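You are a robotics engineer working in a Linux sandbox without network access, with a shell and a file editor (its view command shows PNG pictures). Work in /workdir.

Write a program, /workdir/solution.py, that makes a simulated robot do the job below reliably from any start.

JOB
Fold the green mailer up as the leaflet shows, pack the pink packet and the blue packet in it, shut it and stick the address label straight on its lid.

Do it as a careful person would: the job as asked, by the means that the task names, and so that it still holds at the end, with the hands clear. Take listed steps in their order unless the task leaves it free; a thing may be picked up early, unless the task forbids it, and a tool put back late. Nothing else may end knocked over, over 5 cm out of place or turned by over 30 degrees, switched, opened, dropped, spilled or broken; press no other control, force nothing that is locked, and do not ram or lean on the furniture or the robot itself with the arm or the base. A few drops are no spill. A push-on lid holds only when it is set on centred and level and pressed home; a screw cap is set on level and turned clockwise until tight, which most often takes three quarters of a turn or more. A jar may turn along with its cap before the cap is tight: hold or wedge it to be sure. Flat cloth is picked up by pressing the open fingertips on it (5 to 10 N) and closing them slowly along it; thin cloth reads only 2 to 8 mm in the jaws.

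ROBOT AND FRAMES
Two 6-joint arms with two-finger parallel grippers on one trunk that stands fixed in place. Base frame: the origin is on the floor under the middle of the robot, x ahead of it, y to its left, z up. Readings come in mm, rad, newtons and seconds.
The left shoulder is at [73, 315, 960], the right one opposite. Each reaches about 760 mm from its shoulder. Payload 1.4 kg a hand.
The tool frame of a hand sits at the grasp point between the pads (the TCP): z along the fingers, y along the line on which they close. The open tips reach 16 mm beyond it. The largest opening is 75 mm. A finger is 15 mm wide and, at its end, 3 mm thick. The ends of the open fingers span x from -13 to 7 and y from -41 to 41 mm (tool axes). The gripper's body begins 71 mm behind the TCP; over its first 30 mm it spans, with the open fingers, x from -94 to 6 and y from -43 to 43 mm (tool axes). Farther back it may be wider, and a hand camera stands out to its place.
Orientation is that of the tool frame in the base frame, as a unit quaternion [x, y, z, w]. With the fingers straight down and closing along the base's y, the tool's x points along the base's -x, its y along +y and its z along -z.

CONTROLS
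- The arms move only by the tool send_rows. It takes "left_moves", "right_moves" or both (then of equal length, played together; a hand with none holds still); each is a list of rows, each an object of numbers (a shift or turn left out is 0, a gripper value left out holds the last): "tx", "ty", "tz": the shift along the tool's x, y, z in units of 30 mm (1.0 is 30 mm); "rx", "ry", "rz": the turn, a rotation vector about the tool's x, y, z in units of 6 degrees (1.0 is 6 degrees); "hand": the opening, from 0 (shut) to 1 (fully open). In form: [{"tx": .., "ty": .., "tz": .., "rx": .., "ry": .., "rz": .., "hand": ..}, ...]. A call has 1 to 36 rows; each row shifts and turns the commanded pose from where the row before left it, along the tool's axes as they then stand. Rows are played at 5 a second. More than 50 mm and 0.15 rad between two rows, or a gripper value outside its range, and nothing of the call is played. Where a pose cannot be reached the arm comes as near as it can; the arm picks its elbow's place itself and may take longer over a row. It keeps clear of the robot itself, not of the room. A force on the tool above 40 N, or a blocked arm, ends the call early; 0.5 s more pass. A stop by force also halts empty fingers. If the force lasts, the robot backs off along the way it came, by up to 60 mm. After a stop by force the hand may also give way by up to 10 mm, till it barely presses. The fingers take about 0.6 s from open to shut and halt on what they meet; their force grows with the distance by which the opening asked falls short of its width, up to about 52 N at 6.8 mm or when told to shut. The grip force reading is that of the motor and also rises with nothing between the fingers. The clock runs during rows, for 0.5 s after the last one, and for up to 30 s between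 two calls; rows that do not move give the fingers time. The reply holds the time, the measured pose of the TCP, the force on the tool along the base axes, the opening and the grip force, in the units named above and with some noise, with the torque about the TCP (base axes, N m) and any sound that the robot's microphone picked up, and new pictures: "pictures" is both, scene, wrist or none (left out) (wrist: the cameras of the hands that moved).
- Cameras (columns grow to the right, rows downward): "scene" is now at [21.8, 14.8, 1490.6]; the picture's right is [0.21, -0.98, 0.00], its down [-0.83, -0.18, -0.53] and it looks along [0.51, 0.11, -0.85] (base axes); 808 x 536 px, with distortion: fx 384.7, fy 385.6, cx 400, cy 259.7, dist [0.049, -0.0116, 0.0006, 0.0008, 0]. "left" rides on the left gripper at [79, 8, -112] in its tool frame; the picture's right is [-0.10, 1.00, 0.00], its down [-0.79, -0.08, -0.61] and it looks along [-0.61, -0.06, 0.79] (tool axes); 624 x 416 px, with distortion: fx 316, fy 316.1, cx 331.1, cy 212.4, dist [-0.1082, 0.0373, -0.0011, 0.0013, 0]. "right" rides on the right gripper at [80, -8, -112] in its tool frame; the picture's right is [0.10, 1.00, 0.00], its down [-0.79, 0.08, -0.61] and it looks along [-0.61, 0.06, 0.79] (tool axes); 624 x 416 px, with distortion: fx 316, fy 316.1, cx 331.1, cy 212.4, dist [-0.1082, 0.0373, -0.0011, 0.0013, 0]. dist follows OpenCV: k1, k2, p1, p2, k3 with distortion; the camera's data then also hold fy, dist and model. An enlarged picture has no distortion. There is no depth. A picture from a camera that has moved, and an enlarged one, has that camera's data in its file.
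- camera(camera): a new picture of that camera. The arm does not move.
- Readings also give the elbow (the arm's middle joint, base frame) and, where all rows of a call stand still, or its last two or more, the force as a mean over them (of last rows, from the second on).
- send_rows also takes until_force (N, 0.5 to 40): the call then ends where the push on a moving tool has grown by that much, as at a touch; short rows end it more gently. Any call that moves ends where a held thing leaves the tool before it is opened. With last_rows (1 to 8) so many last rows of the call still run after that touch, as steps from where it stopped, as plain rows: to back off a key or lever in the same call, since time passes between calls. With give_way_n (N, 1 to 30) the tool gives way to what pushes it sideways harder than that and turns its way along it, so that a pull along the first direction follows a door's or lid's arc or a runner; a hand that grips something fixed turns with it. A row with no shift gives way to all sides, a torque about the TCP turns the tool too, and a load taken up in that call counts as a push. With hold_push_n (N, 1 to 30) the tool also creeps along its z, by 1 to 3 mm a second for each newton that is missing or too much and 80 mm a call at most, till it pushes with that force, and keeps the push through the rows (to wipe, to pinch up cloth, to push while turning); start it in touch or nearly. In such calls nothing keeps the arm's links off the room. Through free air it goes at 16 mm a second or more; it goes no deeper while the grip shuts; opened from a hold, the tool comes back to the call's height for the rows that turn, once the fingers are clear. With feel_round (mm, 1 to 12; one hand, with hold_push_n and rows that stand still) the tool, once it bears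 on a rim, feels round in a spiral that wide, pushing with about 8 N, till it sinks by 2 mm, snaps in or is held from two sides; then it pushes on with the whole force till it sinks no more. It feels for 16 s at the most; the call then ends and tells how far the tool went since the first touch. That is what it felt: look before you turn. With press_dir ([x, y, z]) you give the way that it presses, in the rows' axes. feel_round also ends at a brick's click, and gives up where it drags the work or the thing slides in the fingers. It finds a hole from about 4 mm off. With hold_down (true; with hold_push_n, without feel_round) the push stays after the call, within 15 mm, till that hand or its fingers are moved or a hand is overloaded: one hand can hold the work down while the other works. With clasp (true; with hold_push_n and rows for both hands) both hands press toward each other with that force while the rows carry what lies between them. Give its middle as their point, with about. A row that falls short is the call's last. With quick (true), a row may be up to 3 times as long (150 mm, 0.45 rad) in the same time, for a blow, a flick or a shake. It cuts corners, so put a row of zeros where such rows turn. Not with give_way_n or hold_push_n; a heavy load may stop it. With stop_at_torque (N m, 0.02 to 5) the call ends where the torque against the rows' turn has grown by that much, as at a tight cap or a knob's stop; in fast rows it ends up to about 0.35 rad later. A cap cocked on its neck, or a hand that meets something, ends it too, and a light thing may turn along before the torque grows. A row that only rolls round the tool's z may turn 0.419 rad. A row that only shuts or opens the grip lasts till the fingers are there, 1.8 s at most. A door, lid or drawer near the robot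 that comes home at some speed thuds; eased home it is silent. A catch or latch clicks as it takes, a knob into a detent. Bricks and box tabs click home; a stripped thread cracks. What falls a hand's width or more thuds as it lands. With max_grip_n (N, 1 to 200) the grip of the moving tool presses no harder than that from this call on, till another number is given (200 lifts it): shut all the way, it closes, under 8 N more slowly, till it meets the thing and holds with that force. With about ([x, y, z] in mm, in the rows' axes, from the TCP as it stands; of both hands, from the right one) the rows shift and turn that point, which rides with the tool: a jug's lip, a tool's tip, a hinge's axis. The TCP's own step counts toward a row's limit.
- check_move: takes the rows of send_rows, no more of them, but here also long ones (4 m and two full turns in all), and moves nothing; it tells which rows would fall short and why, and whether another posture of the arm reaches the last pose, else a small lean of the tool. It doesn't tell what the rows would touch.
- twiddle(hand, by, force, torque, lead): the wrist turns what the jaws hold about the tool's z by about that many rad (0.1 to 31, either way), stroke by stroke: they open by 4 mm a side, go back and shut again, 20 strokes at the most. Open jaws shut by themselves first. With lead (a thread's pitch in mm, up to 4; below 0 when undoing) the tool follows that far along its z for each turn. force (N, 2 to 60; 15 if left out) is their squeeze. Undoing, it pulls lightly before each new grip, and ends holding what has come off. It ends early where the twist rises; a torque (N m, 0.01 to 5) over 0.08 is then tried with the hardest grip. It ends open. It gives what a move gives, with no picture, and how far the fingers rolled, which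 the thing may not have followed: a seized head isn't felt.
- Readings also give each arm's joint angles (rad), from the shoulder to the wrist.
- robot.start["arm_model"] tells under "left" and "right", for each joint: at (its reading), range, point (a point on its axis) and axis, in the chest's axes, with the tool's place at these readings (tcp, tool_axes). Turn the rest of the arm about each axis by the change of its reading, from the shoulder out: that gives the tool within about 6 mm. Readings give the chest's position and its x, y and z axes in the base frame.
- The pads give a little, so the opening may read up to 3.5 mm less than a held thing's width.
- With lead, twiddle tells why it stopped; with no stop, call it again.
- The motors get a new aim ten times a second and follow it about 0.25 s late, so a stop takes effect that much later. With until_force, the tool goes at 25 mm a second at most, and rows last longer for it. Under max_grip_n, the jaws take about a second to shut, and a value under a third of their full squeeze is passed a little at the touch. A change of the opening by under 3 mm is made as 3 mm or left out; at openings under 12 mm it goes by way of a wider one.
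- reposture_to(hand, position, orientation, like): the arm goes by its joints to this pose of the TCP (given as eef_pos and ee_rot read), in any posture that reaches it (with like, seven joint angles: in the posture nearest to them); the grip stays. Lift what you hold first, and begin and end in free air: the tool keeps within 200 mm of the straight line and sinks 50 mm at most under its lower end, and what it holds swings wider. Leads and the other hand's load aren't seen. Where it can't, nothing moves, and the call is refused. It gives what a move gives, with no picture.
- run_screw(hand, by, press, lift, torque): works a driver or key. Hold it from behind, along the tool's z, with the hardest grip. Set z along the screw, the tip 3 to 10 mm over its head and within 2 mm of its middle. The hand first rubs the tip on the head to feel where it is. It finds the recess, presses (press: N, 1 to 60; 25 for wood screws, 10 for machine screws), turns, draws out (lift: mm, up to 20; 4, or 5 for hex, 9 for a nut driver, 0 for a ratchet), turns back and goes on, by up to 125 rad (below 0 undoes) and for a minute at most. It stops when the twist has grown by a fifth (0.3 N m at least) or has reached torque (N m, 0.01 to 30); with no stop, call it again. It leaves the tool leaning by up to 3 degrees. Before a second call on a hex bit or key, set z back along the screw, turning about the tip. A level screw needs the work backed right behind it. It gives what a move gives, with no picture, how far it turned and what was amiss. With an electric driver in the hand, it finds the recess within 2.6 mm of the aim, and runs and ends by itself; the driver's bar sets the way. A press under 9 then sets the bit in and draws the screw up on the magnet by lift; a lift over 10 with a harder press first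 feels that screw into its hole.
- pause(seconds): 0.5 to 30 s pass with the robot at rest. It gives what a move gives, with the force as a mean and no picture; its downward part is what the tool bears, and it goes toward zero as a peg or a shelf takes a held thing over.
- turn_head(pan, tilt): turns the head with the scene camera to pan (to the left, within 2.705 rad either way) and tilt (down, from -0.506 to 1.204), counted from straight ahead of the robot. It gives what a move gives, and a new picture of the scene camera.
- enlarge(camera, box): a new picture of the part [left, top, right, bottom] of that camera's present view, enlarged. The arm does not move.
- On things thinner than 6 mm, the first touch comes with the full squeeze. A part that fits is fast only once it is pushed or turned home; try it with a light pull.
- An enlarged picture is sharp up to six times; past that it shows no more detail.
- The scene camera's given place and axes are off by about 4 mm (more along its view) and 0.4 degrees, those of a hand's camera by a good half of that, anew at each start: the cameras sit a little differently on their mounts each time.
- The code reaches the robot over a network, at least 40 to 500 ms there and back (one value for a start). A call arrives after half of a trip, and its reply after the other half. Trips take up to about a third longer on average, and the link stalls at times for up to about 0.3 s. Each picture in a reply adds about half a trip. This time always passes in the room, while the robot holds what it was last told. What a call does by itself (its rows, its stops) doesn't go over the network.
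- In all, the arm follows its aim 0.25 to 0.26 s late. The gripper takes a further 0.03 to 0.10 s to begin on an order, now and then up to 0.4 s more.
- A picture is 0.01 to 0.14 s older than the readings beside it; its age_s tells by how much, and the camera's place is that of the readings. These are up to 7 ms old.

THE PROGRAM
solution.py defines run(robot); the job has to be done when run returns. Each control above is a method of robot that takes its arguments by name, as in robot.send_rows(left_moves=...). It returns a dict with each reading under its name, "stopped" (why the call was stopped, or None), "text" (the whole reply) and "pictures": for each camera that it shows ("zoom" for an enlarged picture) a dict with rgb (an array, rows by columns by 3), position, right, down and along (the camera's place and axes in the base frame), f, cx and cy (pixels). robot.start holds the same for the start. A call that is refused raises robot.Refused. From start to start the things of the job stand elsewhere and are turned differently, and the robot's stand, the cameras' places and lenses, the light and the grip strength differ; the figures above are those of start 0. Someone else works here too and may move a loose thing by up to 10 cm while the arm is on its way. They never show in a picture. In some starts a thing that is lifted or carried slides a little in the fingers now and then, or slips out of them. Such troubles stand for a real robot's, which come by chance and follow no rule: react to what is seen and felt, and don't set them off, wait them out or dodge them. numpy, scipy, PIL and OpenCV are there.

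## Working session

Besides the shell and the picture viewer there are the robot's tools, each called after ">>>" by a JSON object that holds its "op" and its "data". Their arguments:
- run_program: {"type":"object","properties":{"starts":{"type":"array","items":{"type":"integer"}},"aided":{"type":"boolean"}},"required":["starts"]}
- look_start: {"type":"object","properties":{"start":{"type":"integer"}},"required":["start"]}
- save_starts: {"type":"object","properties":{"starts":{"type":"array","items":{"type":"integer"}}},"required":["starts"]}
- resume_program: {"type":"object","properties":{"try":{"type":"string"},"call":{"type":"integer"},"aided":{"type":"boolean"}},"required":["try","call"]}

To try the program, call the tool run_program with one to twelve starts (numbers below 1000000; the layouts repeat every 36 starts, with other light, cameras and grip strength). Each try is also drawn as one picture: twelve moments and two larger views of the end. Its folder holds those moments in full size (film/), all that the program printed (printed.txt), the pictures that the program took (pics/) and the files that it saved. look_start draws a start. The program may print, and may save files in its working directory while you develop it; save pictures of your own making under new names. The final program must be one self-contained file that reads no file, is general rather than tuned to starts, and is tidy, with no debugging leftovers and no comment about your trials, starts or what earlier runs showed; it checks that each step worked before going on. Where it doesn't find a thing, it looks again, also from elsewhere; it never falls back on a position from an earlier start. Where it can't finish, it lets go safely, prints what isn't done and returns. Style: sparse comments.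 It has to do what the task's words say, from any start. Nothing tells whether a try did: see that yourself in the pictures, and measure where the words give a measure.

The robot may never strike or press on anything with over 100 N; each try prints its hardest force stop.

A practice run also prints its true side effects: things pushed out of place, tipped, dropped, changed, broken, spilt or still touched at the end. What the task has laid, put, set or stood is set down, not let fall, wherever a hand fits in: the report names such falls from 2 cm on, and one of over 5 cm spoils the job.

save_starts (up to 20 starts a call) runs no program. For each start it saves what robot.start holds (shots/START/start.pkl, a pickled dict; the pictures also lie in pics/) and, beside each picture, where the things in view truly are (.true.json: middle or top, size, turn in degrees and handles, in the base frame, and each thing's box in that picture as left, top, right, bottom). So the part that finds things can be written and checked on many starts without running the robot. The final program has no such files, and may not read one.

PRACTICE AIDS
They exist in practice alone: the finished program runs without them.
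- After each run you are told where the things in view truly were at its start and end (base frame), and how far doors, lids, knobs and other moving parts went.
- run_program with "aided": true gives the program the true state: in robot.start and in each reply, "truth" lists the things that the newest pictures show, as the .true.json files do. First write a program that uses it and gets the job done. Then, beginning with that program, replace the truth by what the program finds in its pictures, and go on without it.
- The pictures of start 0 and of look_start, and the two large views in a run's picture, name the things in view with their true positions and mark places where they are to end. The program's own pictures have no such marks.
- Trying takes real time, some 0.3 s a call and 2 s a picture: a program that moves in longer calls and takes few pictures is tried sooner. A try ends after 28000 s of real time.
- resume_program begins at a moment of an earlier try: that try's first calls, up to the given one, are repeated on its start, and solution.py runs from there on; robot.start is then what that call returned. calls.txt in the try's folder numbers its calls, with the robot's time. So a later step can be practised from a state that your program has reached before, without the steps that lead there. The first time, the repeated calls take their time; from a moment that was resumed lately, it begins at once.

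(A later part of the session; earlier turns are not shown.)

```bash
cd /workdir && ls && wc -l src/*.py
```

```text
build.py
calib0.py
calib1.py
calib2.py
calib3.py
calib4.py
calib5.py
dry.py
fit25.py
gen_cal.py
kin.py
last.sh
mont.py
pics
rect.py
rep.sh
runs
shots
solution.py
src
start0
stiff.py
summ.py
tmp
   79 src/blank.py
    5 src/cal25.py
  366 src/core.py
   74 src/dev.py
   77 src/dev2.py
   15 src/e1.py
   44 src/e10.py
   23 src/e11.py
   52 src/e12.py
   20 src/e2.py
   22 src/e3.py
   29 src/e4.py
   57 src/e5.py
   13 src/e6.py
   35 src/e7.py
   18 src/e8.py
   23 src/e9.py
   82 src/ex.py
   14 src/f1.py
  210 src/fold.py
   15 src/g1.py
  119 src/mover.py
   91 src/plan.py
   58 src/shape.py
   39 src/t0.py
 1580 total
```

```bash
cd /workdir && cat src/core.py src/blank.py src/shape.py
```

```text
import math
from collections import namedtuple
from functools import lru_cache

import cv2
import numpy as np
from scipy.optimize import least_squares
from scipy.sparse.csgraph import dijkstra
from scipy.spatial import ConvexHull
from scipy.spatial.transform import Rotation

TABLE = 740.0
DOWN = np.diag([-1.0, 1.0, -1.0])
Q_LOW = np.array([-2.58, -1.535, 0.035, -1.535, 0.035, -2.059])
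Q_HIGH = np.array([3.01, 2.059, 3.054, 1.535, 3.106, 2.059])
LAG = np.radians([0.17, 0.5, 0.36, 0.23, 0.34, 0.3])
STIFFNESS = np.array([80.0, 80.0, 80.0, 10.0, 10.0, 10.0])
FLEX = np.radians([0.04, 0.04, 0.04, 0.33, 0.35, 0.1])
TIP = np.array([1.0, 0.0, 14.5])
UP = np.array([0.0, 0.0, 1.0])
NONE = np.zeros(3)
WIDEST = 75.0


class Failed(Exception):
    pass


def sin(degrees):
    return math.sin(math.radians(degrees))


def cos(degrees):
    return math.cos(math.radians(degrees))


def cross(a, b):
    return np.array([a[1] * b[2] - a[2] * b[1], a[2] * b[0] - a[0] * b[2], a[0] * b[1] - a[1] * b[0]])


def unit(v):
    v = np.asarray(v, float)
    return v / np.linalg.norm(v, axis=-1, keepdims=True)


def rot_x(a):
    c, s = math.cos(a), math.sin(a)
    return np.array([[1, 0, 0], [0, c, -s], [0, s, c]])


def rot_y(a):
    c, s = math.cos(a), math.sin(a)
    return np.array([[c, 0, s], [0, 1, 0], [-s, 0, c]])


def rot_z(a):
    c, s = math.cos(a), math.sin(a)
    return np.array([[c, -s, 0], [s, c, 0], [0, 0, 1]])


def rot_exp(v):
    return cv2.Rodrigues(np.asarray(v, float))[0]


def rot_log(R):
    return Rotation.from_matrix(R).as_rotvec()


def frame(R=None, p=(0, 0, 0)):
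    T = np.eye(4)
    if R is not None:
        T[:3, :3] = R
    T[:3, 3] = p
    return T


def inverse(T):
    return frame(T[:3, :3].T, -T[:3, :3].T @ T[:3, 3])


def apply(T, p):
    return np.asarray(p, float) @ T[:3, :3].T + T[:3, 3]


def nudge(x, about=(0, 0, 0)):
    R = rot_exp(x[3:6])
    return frame(R, x[:3] + np.asarray(about) - R @ about)


def shifted(T, d):
    return frame(T[:3, :3], T[:3, 3] + d)


def blend(A, B, s):
    R = A[:3, :3] @ rot_exp(s * rot_log(A[:3, :3].T @ B[:3, :3]))
    return frame(R, A[:3, 3] + s * (B[:3, 3] - A[:3, 3]))


def gap(A, B):
    c = (np.trace(A[:3, :3].T @ B[:3, :3]) - 1) / 2
    return np.linalg.norm(B[:3, 3] - A[:3, 3]), math.acos(min(1.0, max(-1.0, c)))


def wrap(a):
    return (a + math.pi) % (2 * math.pi) - math.pi


def attitude(yaw=0.0, pitch=0.0, roll=0.0):
    """Fingers down at zero; pitch swings them along the heading, roll to its left (degrees)."""
    return rot_z(math.radians(yaw)) @ rot_y(-math.radians(pitch)) @ rot_x(math.radians(roll)) @ DOWN


class Arm:
    """Kinematics of one arm, with the errors between its readings and its true pose."""

    def __init__(self, name):
        self.name = name
        self.side = 1 if name == "left" else -1
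        self.shoulder = np.array([60.0, 300.0 * self.side, 960.0])
        self.offset = np.zeros(6)
        self.base = np.eye(4)
        self.mount = np.eye(4)
        self.trim = np.zeros(6)
        self.way = np.zeros(6)
        self.lead = np.zeros(6)
        self.grip = 1.0
        self.q = self.aim = self.sent = None

    def links(self, q):
        s = self.side
        yaw = rot_z(-s * q[0])
        shoulder = self.shoulder + yaw @ [20, 0, 0]
        elbow = shoulder + yaw @ rot_y(q[1]) @ [0, 0, 264]
        wrist = elbow + yaw @ rot_y(q[1] + q[2]) @ [-60, 0, 245]
        R = yaw @ rot_y(q[1] + q[2] + q[3] - math.pi)
        knuckle = wrist - 74 * R[:, 2]
        R = R @ rot_x(s * (q[4] - math.pi / 2)) @ rot_z(s * q[5]) @ DOWN
        return frame(R, knuckle + R @ [44, 0, 166.3]), np.array([shoulder, elbow, wrist, knuckle])

    def joints_for(self, T):
        s = self.side
        d = apply(T, [-44, 0, -166.3]) - self.shoulder
        heading = math.atan2(d[1], d[0])
        M = rot_z(-heading) @ T[:3, :3] @ DOWN
        tilt = math.atan2(M[0, 2], M[2, 2])
        r = math.hypot(d[0], d[1]) - 20 + 74 * math.sin(tilt)
        z = d[2] + 74 * math.cos(tilt)
        reach, fore = math.hypot(r, z), math.hypot(245, 60)
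        bend = math.acos(max(-1.0, min(1.0, (reach ** 2 - 264 ** 2 - fore ** 2) / (2 * 264 * fore))))
        q2 = math.atan2(r, z) - math.atan2(fore * math.sin(bend), 264 + fore * math.cos(bend))
        q3 = bend + math.atan2(60, 245)
        return np.array([-s * heading, q2, q3, tilt + math.pi - q2 - q3,
                         math.pi / 2 - s * math.asin(M[1, 2]), s * math.atan2(M[1, 0], M[1, 1])])

    def sag(self, q):
        T, (shoulder, elbow, wrist, knuckle) = self.links(q)
        out = np.array([math.cos(q[0]), -self.side * math.sin(q[0]), 0])
        mass = apply(T, [-35, 0, -105])
        lever = mass - knuckle
        weight = np.array([-lever[1], lever[0], 0]) * 0.00687
        turn = cross([-out[1], out[0], 0], wrist - knuckle) * self.side / 74
        g = np.array([0, (5.5 * elbow + 16.5 * wrist + 3.4 * knuckle + 6.9 * mass - 32.3 * shoulder) @ out / 1000 + 1.4,
                      0, (5.6 * knuckle + 6.87 * mass - 12.47 * wrist) @ out / 1000,
                      weight @ turn, -self.side * weight @ T[:3, 2]])
        return np.radians(g * [0, 0.04, 0, 0.33, 0.35, 0.1] + np.tanh(g / 0.03) * [0, 0, 0, 0.09, 0.05, 0.15])

    def true_pose(self, q, way=0.0):
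        return self.base @ self.links(q + self.offset + self.sag(q) - [0.0023 * way, 0, 0, 0, 0, 0])[0]

    def solve(self, T):
        q = self.joints_for(inverse(self.base) @ T) - self.offset
        return q - self.sag(q)

    def levers(self, q, at=TIP):
        """Joint torques (N m) per newton at a tool point."""
        T, (shoulder, elbow, wrist, knuckle) = self.links(q)
        s, p = self.side, apply(T, at)
        across = np.array([s * math.sin(q[0]), math.cos(q[0]), 0])
        axes = [[0, 0, -s], across, across, across, s * cross(across, wrist - knuckle) / 74, -s * T[:3, 2]]
        return cross(np.transpose(axes), (p - [self.shoulder, shoulder, elbow, wrist, knuckle, knuckle]).T).T / 1000

    def lean(self, q, force, at=TIP):
        """How far the command must lead the joints for the tool point to exert this force."""
        return self.levers(q, at) @ force * (1 / STIFFNESS + FLEX)

    def exerted(self, at=TIP):
        """The force that a tool point exerts, judged by how far the joints trail their command."""
        trail = (self.joints_for(self.sent) - self.q) / LAG
        return np.linalg.lstsq(self.levers(self.q, at) / (STIFFNESS * LAG)[:, None], trail, rcond=None)[0]

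    def shortfall(self, at=TIP):
        """The further force at a tool point that would bring it to its goal."""
        return np.linalg.solve(self.give(at) + np.eye(3), self.miss(at))

    def give(self, at=TIP):
        """How far (mm) a tool point yields to each newton."""
        J = self.levers(self.q, at)
        return 1000 * J.T @ (J / STIFFNESS[:, None])

    def miss(self, at=TIP):
        return apply(self.goal, at) - apply(self.pose, at)

    def slack(self, q):
        """Distance (rad) to the nearest joint limit or to the stretched elbow."""
        return min((q - Q_LOW).min(), (Q_HIGH - q).min(), q[2] - 0.4)

    def check(self, qs):
        worst = min(qs, key=self.slack)
        if self.slack(worst) < -0.02:
            raise Failed(f"the {self.name} arm does not reach (joints {np.round(worst, 2).tolist()})")
        return qs

    @property
    def pose(self):
        load = (self.aim + self.lead - self.q) * STIFFNESS * self.lead.any()
        return self.true_pose(self.q - FLEX * load, self.way[0])

    @property
    def goal(self):
        return self.true_pose(self.aim)


class Body:
    """The robot, commanded in true poses."""

    def __init__(self, robot):
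        self.robot = robot
        self.left, self.right = self.arms = Arm("left"), Arm("right")
        self.take(robot.start)
        for arm in self.arms:
            self.resync(arm)

    def take(self, reply):
        self.reply = reply
        for arm in self.arms:
            n = arm.name
            if n + "_eef_pos" not in reply:
                continue
            arm.read = frame(Rotation.from_quat(reply[n + "_ee_rot"]).as_matrix(), reply[n + "_eef_pos"])
            arm.q = np.array(reply[n + "_joint angles"])[[0, 1, 3, 4, 5, 6]]
            arm.force = np.array(reply.get(n + "_mean force", reply[n + "_wrist_force"]))
            arm.opening = reply[n + "_opening"]
        return reply

    def resync(self, arm):
        arm.sent, arm.aim, arm.trim, arm.lead = arm.read.copy(), arm.q.copy(), np.zeros(6), np.zeros(6)

    def rows(self, arm, steps):
        out = []
        for q, grip, lead in steps:
            arm.way = np.clip(arm.way + (q - arm.aim) / 0.004, -1, 1)
            arm.trim = arm.trim * np.exp(-np.abs(q - arm.aim) / 0.05)
            arm.aim, arm.lead = q, lead
            T = arm.links(q + arm.trim + LAG * arm.way + lead)[0]
            step = inverse(arm.sent) @ T
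            arm.sent = T
            values = np.r_[step[:3, 3] / 30, np.degrees(rot_log(step[:3, :3])) / 6]
            row = dict(zip(("tx", "ty", "tz", "rx", "ry", "rz"), values.tolist()))
            if grip is not None:
                row["hand"] = arm.grip = float(grip)
            out.append(row)
        return out

    def parted(self, paths, grips, leads):
        """Each arm's (joints, grip, lead) row by row, with long steps cut up."""
        n = len(next(iter(paths.values())))
        steps = {a: [(a.aim, None, a.lead)] for a in paths}
        for i in range(n):
            ends = {a: (qs[i], leads[a][i] if a in leads else a.lead) for a, qs in paths.items()}
            starts = {a: steps[a][-1] for a in paths}
            sizes = [gap(a.links(starts[a][0] + starts[a][2])[0], a.links(q + lead)[0]) for a, (q, lead) in ends.items()]
            parts = max(1, *(math.ceil(max(d / 36, turn / 0.11)) for d, turn in sizes))
            for arm, (q, lead) in ends.items():
                q0, _, lead0 = starts[arm]
                grip = grips[arm][i] if np.ndim(grips.get(arm)) else grips.get(arm)
                steps[arm] += [(q0 + (q - q0) * k / parts, grip, lead0 + (lead - lead0) * k / parts)
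                               for k in range(1, parts + 1)]
        return {a: rows[1:] for a, rows in steps.items()}

    def play(self, paths, grips=None, leads=None, **options):
        """Play joint paths of equal length, one per arm."""
        steps = self.parted(paths, grips or {}, leads or {})
        for i in range(0, len(next(iter(steps.values()))), 36):
            moves = {a.name + "_moves": self.rows(a, rows[i:i + 36]) for a, rows in steps.items()}
            reply = self.take(self.robot.send_rows(**moves, **options))
            if reply["stopped"] or "out of reach" in reply["text"]:
                for arm in paths:
                    self.resync(arm)
                return False
        return True

    def push(self, arm, poses, force, at=TIP, step=30.0, rows=4, grip=None):
        """Follow the poses while the force exerted at the tool point goes over to this one."""
        qs = self.line(arm, poses, step, 0.1) if poses else [arm.aim]
        qs += qs[-1:] * (rows - len(qs))
        share = [min(1.0, (i + 1) / rows) for i in range(len(qs))]
        leads = [(1 - s) * arm.lead + s * arm.lean(q, np.asarray(force, float), at) for q, s in zip(qs, share)]
        return self.play({arm: qs}, {arm: grip}, {arm: leads})

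    def steer(self, arm, poses, forces, at=TIP, grip=None):
        """Follow the poses, one a row, exerting these forces at the tool point."""
        qs = [arm.solve(T) for T in poses]
        arm.check(qs)
        return self.play({arm: qs}, {arm: grip}, {arm: [arm.lean(q, f, at) for q, f in zip(qs, forces)]})

    def stride(self, arm, T, force, at=TIP, rows=2, grip=None):
        """Go over to this pose and this force at the tool point in a few rows."""
        q, = arm.check([arm.solve(T)])
        lead, shares = arm.lean(q, np.asarray(force, float), at), np.arange(1, rows + 1) / rows
        return self.play({arm: [arm.aim + s * (q - arm.aim) for s in shares]}, {arm: grip},
                         {arm: [arm.lead + s * (lead - arm.lead) for s in shares]})

    def line(self, arm, poses, step, turn):
        """Joint path through the poses in straight pieces."""
        out, last = [], arm.goal
        for T in poses:
            d, a = gap(last, T)
            n = max(1, math.ceil(max(d / step, a / turn)))
            out += [arm.solve(blend(last, T, (i + 1) / n)) for i in range(n)]
            last = T
        return arm.check(out)

    def move(self, arm, poses, step=30.0, turn=0.12, grip=None, **options):
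        poses = [poses] if isinstance(poses, np.ndarray) else poses
        return self.play({arm: self.line(arm, poses, step, turn)}, {arm: grip}, **options)

    def sweep(self, arm, q, start=None):
        """Joint path that is straight in joint space."""
        start = arm.aim if start is None else start
        n = max(1, math.ceil(np.abs(q - start).max() / 0.1))
        while True:
            qs = [start + (q - start) * i / n for i in range(n + 1)]
            poses = [arm.links(k)[0] for k in qs]
            if all(d < 38 and a < 0.115 for d, a in map(gap, poses, poses[1:])):
                return qs[1:]
            n += 1 + n // 6

    def swing(self, targets, grips=None):
        paths = {a: self.sweep(a, q) for a, q in targets.items()}
        n = max(map(len, paths.values()))
        return self.play({a: p + p[-1:] * (n - len(p)) for a, p in paths.items()}, grips)

    def hold(self, arm, rows=1, grip=None, **options):
        return self.play({arm: [arm.aim] * rows}, {arm: grip}, **options)

    def settle(self, *arms, tolerance=1.0, tries=4):
        """Work the joints against their friction until the free hands stand where they were sent."""
        for _ in range(tries):
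            late = [a for a in arms if gap(a.true_pose(a.q), a.goal)[0] > tolerance]
            if not late:
                break
            for arm in late:
                miss = arm.aim - arm.q
                off, way = np.abs(miss) > 0.0012, np.sign(miss)
                further = off & (arm.way * way > 0.9)
                arm.trim = np.clip(np.where(further, arm.trim + 0.8 * miss, arm.trim * np.where(off, 0.5, 1)), -0.02, 0.02)
                arm.way = np.where(off, way, arm.way)
            self.play({a: [a.aim] for a in late})


def aimed(point, z, x, at=TIP):
    """Pose with the fingers along z, the camera side toward x and the tool point `at` on point."""
    z = unit(z)
    x = unit(np.asarray(x, float) - np.dot(x, z) * z)
    R = np.column_stack([x, cross(z, x), z])
    return frame(R, np.asarray(point, float) - R @ at)
def mirrored(points):
    return [(-u, v) for u, v in points][::-1]


def symmetric(points):
    return points + mirrored(points)


def blank_panels():
    """Panels by name: parent, a point on the crease, the direction away from it, and the outline."""
    ear = [(85.4, 62.7), (136, 62.7), (139.5, 65.6), (139.5, 104.3), (115.3, 118), (85.4, 120.5)]
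    panels = {
        "base": (None, (0, 0), (0, 0), symmetric([(88.5, -59), (88.5, 59)])),
        "front": ("base", (0, -59), (0, -1),
                  symmetric([(5.2, -113.1), (9.1, -117), (10.5, -122.2), (85.4, -122.2), (85.4, -59)])),
        "back": ("base", (0, 59), (0, 1), symmetric([(85.4, 59), (85.4, 122)])),
        "lid": ("back", (0, 122), (0, 1), symmetric([(77.3, 122), (77.3, 236.4)])),
        "tuck": ("lid", (0, 236.4), (0, 1),
                 symmetric([(72, 236.4), (72, 271.5), (70.2, 279.8), (65.8, 286.9), (59, 291.8), (50.5, 293.4)])),
    }
    right = {
        "front ear": ("front", 85.4, [(u, -v) for u, v in ear][::-1]),
        "back ear": ("back", 85.4, ear),
        "wing": ("lid", 77.3, [(77.3, 124), (93.7, 130.8), (104, 138.4), (117, 152.8), (130.7, 173.5),
                               (130.7, 211.6), (77.3, 229.6)]),
        "outer": ("base", 88.5, [(88.5, -60.1), (151.3, -60.1), (151.3, 60.1), (88.5, 60.1)]),
        "top": ("outer", 151.3, [(151.3, -56.1), (158, -56.1), (158, 56.1), (151.3, 56.1)]),
        "inner": ("top", 158, [(158, -56), (219.1, -53), (219.1, 53), (158, 56)]),
    }
    for s in (1, -1):
        for name, (parent, u, outline) in right.items():
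            parent = (parent, s) if parent in right else parent
            panels[name, s] = (parent, (s * u, 0), (s, 0), outline if s > 0 else mirrored(outline))
    return panels


PANELS = blank_panels()
CARD = 3.0


@lru_cache(4096)
def creased(name, angle):
    _, point, away, _ = PANELS[name]
    return nudge(np.array([0, 0, 0, away[1], -away[0], 0]) * math.radians(angle), np.array([*point, CARD / 2]))


def panel_pose(name, angles):
    """A panel's move from its place in the flat blank, for crease angles in degrees."""
    parent = PANELS[name][0]
    return panel_pose(parent, angles) @ creased(name, angles.get(name, 0.0)) if parent else np.eye(4)


def folded(angles):
    return {name: panel_pose(name, angles) for name in PANELS}


def crease_line(name, angles):
    """A point on a crease, and the axis about which it folds."""
    _, point, away, _ = PANELS[name]
    T = panel_pose(name, angles)
    return apply(T, [*point, CARD / 2]), T[:3, :3] @ [away[1], -away[0], 0]


@lru_cache(None)
def panel_size(name):
    """A panel's length along its crease, and its width from there."""
    _, point, away, outline = PANELS[name]
    out = (np.array(outline) - point) @ away
    return np.ptp(np.array(outline)[out < 0.1] @ away[::-1]), out.max()


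def crease_moment(name, angle, rest):
    """The moment (N mm) that holds a crease at this angle."""
    spring = max(12.0, 0.44 * abs(angle) + 5, 0.8 * abs(rest) + 9)
    return 1.75 * panel_size(name)[0] * min(1.0, max(-1.0 if rest < 10 else -0.2, (angle - rest) / spring))


def sprung_back(angle):
    return math.copysign(max(0.0, 0.56 * abs(angle) - 5), angle)
def block(x, y, z):
    return np.array([[a, b, c] for a in x for b in y for c in z], float)


def strung(p, q, pitch):
    return np.linspace(p, q, int(np.linalg.norm(np.subtract(q, p)) / pitch) + 2)


def thinned(points, pitch):
    return points[np.sort(np.unique((points / pitch).round(), axis=0, return_index=True)[1])]


class Shape:
    """Convex solids, known by their faces and by points along their edges."""

    def __init__(self, *solids, pitch=22.0):
        self.solids = solids
        hulls = [ConvexHull(corners) for corners in solids]
        faces = [np.unique(hull.equations.round(4), axis=0) for hull in hulls]
        self.faces = np.concatenate(faces)
        self.ends = np.cumsum([0] + [len(f) for f in faces])
        edges = [strung(*hull.points[[s[i], s[i - 1]]], pitch) for hull in hulls for s in hull.simplices for i in range(3)]
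        self.points = np.concatenate([*solids, thinned(np.concatenate(edges), pitch)])

    def distances(self, points):
        """Each solid's distance from the nearest of the points."""
        heights = self.faces[:, :3] @ points.T + self.faces[:, 3:]
        return np.array([heights[a:b].max(0).min() for a, b in zip(self.ends, self.ends[1:])])


FINGER = np.r_[block((-5, 6.5), (0, 2.5), [14.5]), block((-89, 24), (0, 30), [-50]), block((-89, 10), (0, 30), [-70])]
HAND_BODY = [block((-94, 8), (-43, 43), (-101, -71)), block((-76, -12), (-32, 32), (-200, -100)),
             block((62, 102), (-26, 26), (-135, -100)), block((-10, 70), (-8, 8), (-140, -125))]
TRUNK = [block((-100, 160), (-470, 470), (855, 900)), block((-100, 115), (-95, 95), (500, 1500))]


@lru_cache(None)
def hand_shape(opening):
    finger = FINGER + [0, opening / 2, 0]
    return Shape(finger, finger * [1, -1, 1], *HAND_BODY)


def panel_points(outline, pitch=7.0):
    outline = np.array(outline, np.float32)
    (u0, v0), (u1, v1) = outline.min(0), outline.max(0)
    inner = [(u, v) for u in np.arange(u0, u1, 3 * pitch) for v in np.arange(v0, v1, 3 * pitch)
             if cv2.pointPolygonTest(outline, (float(u), float(v)), False) > 0]
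    rim = np.concatenate([strung(p, q, pitch)[1:] for p, q in zip(outline, np.roll(outline, 1, 0))])
    points = np.r_[rim, np.reshape(inner, (-1, 2))]
    return np.c_[points, np.full(len(points), CARD / 2)]


PANEL_POINTS = {name: panel_points(panel[3]) for name, panel in PANELS.items()}


@lru_cache(256)
def card_points(angles, without=()):
    return np.concatenate([apply(T, PANEL_POINTS[name]) for name, T in folded(dict(angles)).items() if name not in without])
```

```bash
cd /workdir && cat src/plan.py src/mover.py
```

```text
# A hand's part in a step: it exerts force at its point `at` and may touch the panels `on` or the card within `near` of it.
# It is kept on course along the first `free` of its axes and follows the card along the others.
Touch = namedtuple("Touch", "pose opening force at on axes free near", defaults=(0.0, NONE, TIP, (), np.eye(3), 0, 0))
Stage = namedtuple("Stage", "hands place angles")


def turn(axis, degrees):
    return rot_exp(math.radians(degrees) * unit(axis))


def leaning(right, back, spin, side=1):
    """Fingers down in the mailer's axes, the wrist leaning right and back, the camera spun from the front to the right."""
    down = np.array([[0.0, -1, 0], [-1, 0, 0], [0, 0, -1]])
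    return rot_y(math.radians(side * right)) @ rot_x(-math.radians(back)) @ rot_z(math.radians(side * spin)) @ down


def posed(R, point, at=TIP):
    return frame(R, np.asarray(point, float) - R @ at)


def backed(touch, shift, **changes):
    return touch._replace(**{"pose": shifted(touch.pose, shift), "force": NONE, "free": 0, **changes})


def limbs(arm, q):
    """The hand's pose and points along the arm."""
    T, joints = arm.links(q + arm.offset)
    _, elbow, wrist, knuckle = apply(arm.base, joints)
    return arm.base @ T, np.array([knuckle, wrist, 0.75 * wrist + 0.25 * elbow, (wrist + elbow) / 2, elbow])


def apart(one, two):
    spare = [np.linalg.norm(one[2][:, None] - two[2], axis=2).min() - 145]
    for (shape, T, _), (other, U, limb) in ((one, two), (two, one)):
        spare += [shape.distances(apply(inverse(T) @ U, other.points)).min() - 15, shape.distances(apply(inverse(T), limb)).min() - 70]
    return min(spare)


def margins(stage, room):
    """Spare distances (mm) from joint limits, the table, the room, the card and the other hand."""
    angles = tuple(stage.angles.items())
    card = apply(stage.place, card_points(angles))
    out = {"card room": room.distances(card[::2]).min() + 5, "card table": card[:, 2].min() - TABLE + 20}
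    real, sent = [], []
    for arm, touch in stage.hands.items():
        q, shape, back = arm.solve(touch.pose), hand_shape(4 * round(touch.opening / 4)), inverse(touch.pose)
        reached, limb = limbs(arm, q)
        points = apply(touch.pose, shape.points)
        pressed = q + arm.lean(q, touch.force, touch.at) if touch.force.any() else q
        slack = 100 * min(arm.slack(q), arm.slack(pressed))
        short = gap(reached, touch.pose)[0] if q[2] + arm.offset[2] < 0.25 else 0
        near = shape.distances(apply(back, card))
        if touch.on or touch.near:
            others = apply(back @ stage.place, card_points(angles, touch.on))
            near[:2] = shape.distances(others[((others - touch.at) ** 2).sum(1) > touch.near ** 2])[:2]
        out[arm.name + " joints"] = min(slack, slack * math.sin(q[4]), 100 * math.sin(q[4]) - 17) - short
        out[arm.name + " table"] = points[shape.points[:, 2] < -45, 2].min() - TABLE - CARD
        out[arm.name + " room"] = min(room.distances(points).min(), room.distances(limb).min() - 45)
        out[arm.name + " fingers"] = 2 * near[:2].min()
        out[arm.name + " card"] = min(near[2:].min(), np.linalg.norm(card[::6, None] - limb, axis=2).min() - 45)
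        real.append((shape, touch.pose, limb))
        sent.append(real[-1] if pressed is q else (shape, *limbs(arm, pressed)))
    if len(real) == 2:
        out["hands"] = apart(*real)
        out["commands"] = apart(*sent) + 5 if any(t.force.any() for t in stage.hands.values()) else out["hands"] + 5
    return out


def choose(make, room, ranges, others=(), wanted=15.0, tries=4):
    """The settings, each given as (liked, low, high), that leave the most room in the stages that make(*settings) gives."""
    liked, low, high = np.array(ranges, float).T
    span = high - low

    def spare(x):
        return np.array([m for stage in make(*(low + (x - 1) * span)) for m in margins(stage, room).values()])

    def misfit(x):
        lack = np.maximum(wanted - spare(x), 0)
        return np.r_[lack * np.sqrt(1 + np.minimum(lack, 2 * wanted) / 4), 12 * (x - 1 - (liked - low) / span)]

    random = np.random.default_rng(0)
    starts = [1 + (np.array(guess) - low) / span for guess in (liked, *others)]
    best = None
    for i in range(len(starts) + tries - 1):
        x = starts[i] if i < len(starts) else min(1 + random.random((15, len(span))), key=lambda x: (misfit(x) ** 2).sum())
        fit = least_squares(misfit, np.clip(x, 1.001, 1.999), bounds=(1, 2), diff_step=0.004, max_nfev=20, ftol=0.02, xtol=0.003)
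        if best is None or fit.cost < best.cost:
            best, least = fit, spare(fit.x).min()
        if least > wanted / 2:
            break
    return low + (best.x - 1) * span, least
class Mover(Body):
    """Moves the hands among the things on the table."""

    def __init__(self, robot):
        super().__init__(robot)
        self.place, self.angles, self.things = np.eye(4), dict.fromkeys(PANELS, 0.0), {}
        self.furnish()

    def furnish(self):
        self.room = Shape(*TRUNK, *self.things.values(), pitch=500)

    def hand(self, side):
        return self.right if side > 0 else self.left

    def stage(self, hands, angles=None, place=None):
        return Stage(hands, self.place if place is None else place, {**self.angles, **(angles or {})})

    def plan(self, what, make, ranges, others=()):
        settings, least = choose(make, self.room, ranges, others)
        if least < -2:
            raise Failed(f"there is no room to {what}")
        return settings

    def resting(self, arm):
        return Touch(posed(attitude(-15 * arm.side, 20), [330, 330 * arm.side, 1000]))

    def route(self, arm, touch, wanted=15.0):
        """Joint positions by which the arm gets to the pose, as clear of everything as may be."""
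        other = self.hand(arm.side)
        opening = max(touch.opening, arm.grip * WIDEST)

        def spare(q):
            hands = {arm: Touch(arm.true_pose(q), opening), other: Touch(other.goal, other.grip * WIDEST)}
            return np.array([m for name, m in margins(self.stage(hands), self.room).items() if "joints" not in name])

        ends = [arm.goal, touch.pose]
        poses = [shifted(T, d) for T in ends for k in (50, 120, 200) for d in (k * UP, -k * T[:3, 2], k * unit([-0.3, arm.side, 1]))]
        poses += [shifted(blend(*ends, 0.5), [x, y * arm.side, z]) for x, y, z in ((0, 0, 120), (0, 120, 80), (-80, 60, 160))]
        nodes = [arm.aim, arm.solve(touch.pose)] + [q for q in map(arm.solve, poses + [self.resting(arm).pose]) if arm.slack(q) > 0.03]
        needed = np.minimum(wanted, np.minimum(spare(nodes[0]), spare(nodes[1])) - 2)
        cost = np.linalg.norm((np.array(nodes)[:, None] - nodes) * [2, 2, 2, 1, 1, 1], axis=2) + 0.05
        tried = set()
        while True:
            before, way = dijkstra(cost, indices=0, return_predecessors=True)[1], [1]
            while way[0]:
                way.insert(0, before[way[0]])
            new = [leg for leg in zip(way, way[1:]) if leg not in tried]
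            if not new:
                return [nodes[i] for i in way]
            for i, j in new:
                along = np.linspace(nodes[i], nodes[j], int(cost[i, j] / 0.09) + 3)
                cost[i, j] = cost[j, i] = cost[i, j] + max(0, max((needed - spare(q)).max() for q in along))
                tried |= {(i, j), (j, i)}

    def travel(self, arm, touch):
        way = self.route(arm, touch)
        path = [q for start, end in zip(way, way[1:]) for q in self.sweep(arm, end, start)]
        if not self.play({arm: arm.check(path)}, {arm: touch.opening / WIDEST}, {arm: np.zeros((len(path), 6))}):
            raise Failed(f"the {arm.name} arm was stopped on its way")

    def glide(self, *steps, step=15.0, rows=1, **options):
        """Take the hands through these touches in straight lines, with their forces and openings."""
        arms = list(steps[0])
        paths, grips, leads = ({arm: [] for arm in arms} for _ in range(3))
        last = {arm: (arm.goal, arm.grip, arm.lead) for arm in arms}
        for hands in steps:
            sizes = [gap(last[arm][0], hands[arm].pose) for arm in arms]
            n = max(rows, *(math.ceil(max(d / step, a / 0.1)) for d, a in sizes))
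            for arm in arms:
                touch, (T, grip, lead) = hands[arm], last[arm]
                last[arm] = touch.pose, touch.opening / WIDEST, arm.lean(arm.solve(touch.pose), touch.force, touch.at)
                for s in np.arange(1, n + 1) / n:
                    paths[arm] += arm.check([arm.solve(blend(T, touch.pose, s))])
                    grips[arm].append(min(1.0, max(0.0, grip + s * (last[arm][1] - grip))))
                    leads[arm].append(lead + s * (last[arm][2] - lead))
        if not self.play(paths, grips, leads, **options):
            raise Failed("a hand was stopped")

    def guide(self, steps, limit=5.0, give=5.0, tolerance=4.0):
        """Take the hands through these touches, pressing harder or less as they lag or run ahead."""
        slip = {arm: np.zeros(3) for arm in steps[0]}
        extra = {arm: np.zeros(3) for arm in steps[0]}
        for hands in steps:
            last = hands is steps[-1]
            for attempt in range(6 if last else 3):
                self.glide({arm: t._replace(pose=shifted(t.pose, slip[arm] @ t.axes), force=t.force + extra[arm] @ t.axes)
                            for arm, t in hands.items()}, rows=1 if attempt else 2)
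                lags = []
                for arm, t in hands.items():
                    miss, free = t.axes @ (apply(t.pose, t.at) - apply(arm.pose, t.at)), t.axes[:t.free]
                    lag = miss[:t.free] + slip[arm][:t.free]
                    slip[arm][t.free:] = np.clip(-miss[t.free:], -give, give)
                    more = 0.8 * np.linalg.solve(free @ arm.give(t.at) @ free.T + np.eye(t.free), lag) + 0.04 * lag
                    extra[arm][:t.free] = np.clip(extra[arm][:t.free] + more, -limit, limit)
                    lags.append(np.linalg.norm(lag))
                    self.trace(arm, t, miss, extra[arm])
                if max(lags) < (2.0 if last else tolerance):
                    break
            if max(lags) > 15:
                raise Failed("the card does not follow the hand")

    def approach(self, arm, touch, away):
        """Bring the hand to the touch from that far away, without its force."""
        self.travel(arm, backed(touch, away))
        self.glide({arm: backed(touch, 4 * unit(away) if touch.force.any() else NONE)})
        self.settle(arm, tries=2)

    def press(self, hands):
        (arm, touch), = hands.items()
        self.approach(arm, touch, 45 * UP)
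        self.glide({arm: touch}, rows=4)

    def leave(self, arm, away, opening=None):
        touch = Touch(arm.goal, arm.grip * WIDEST)
        steps = [touch, touch] if arm.lead.any() else []
        if opening is not None:
            touch = touch._replace(opening=opening)
            steps += [touch] * 3
        self.glide(*[{arm: t} for t in steps + [backed(touch, away)]], step=20)
```

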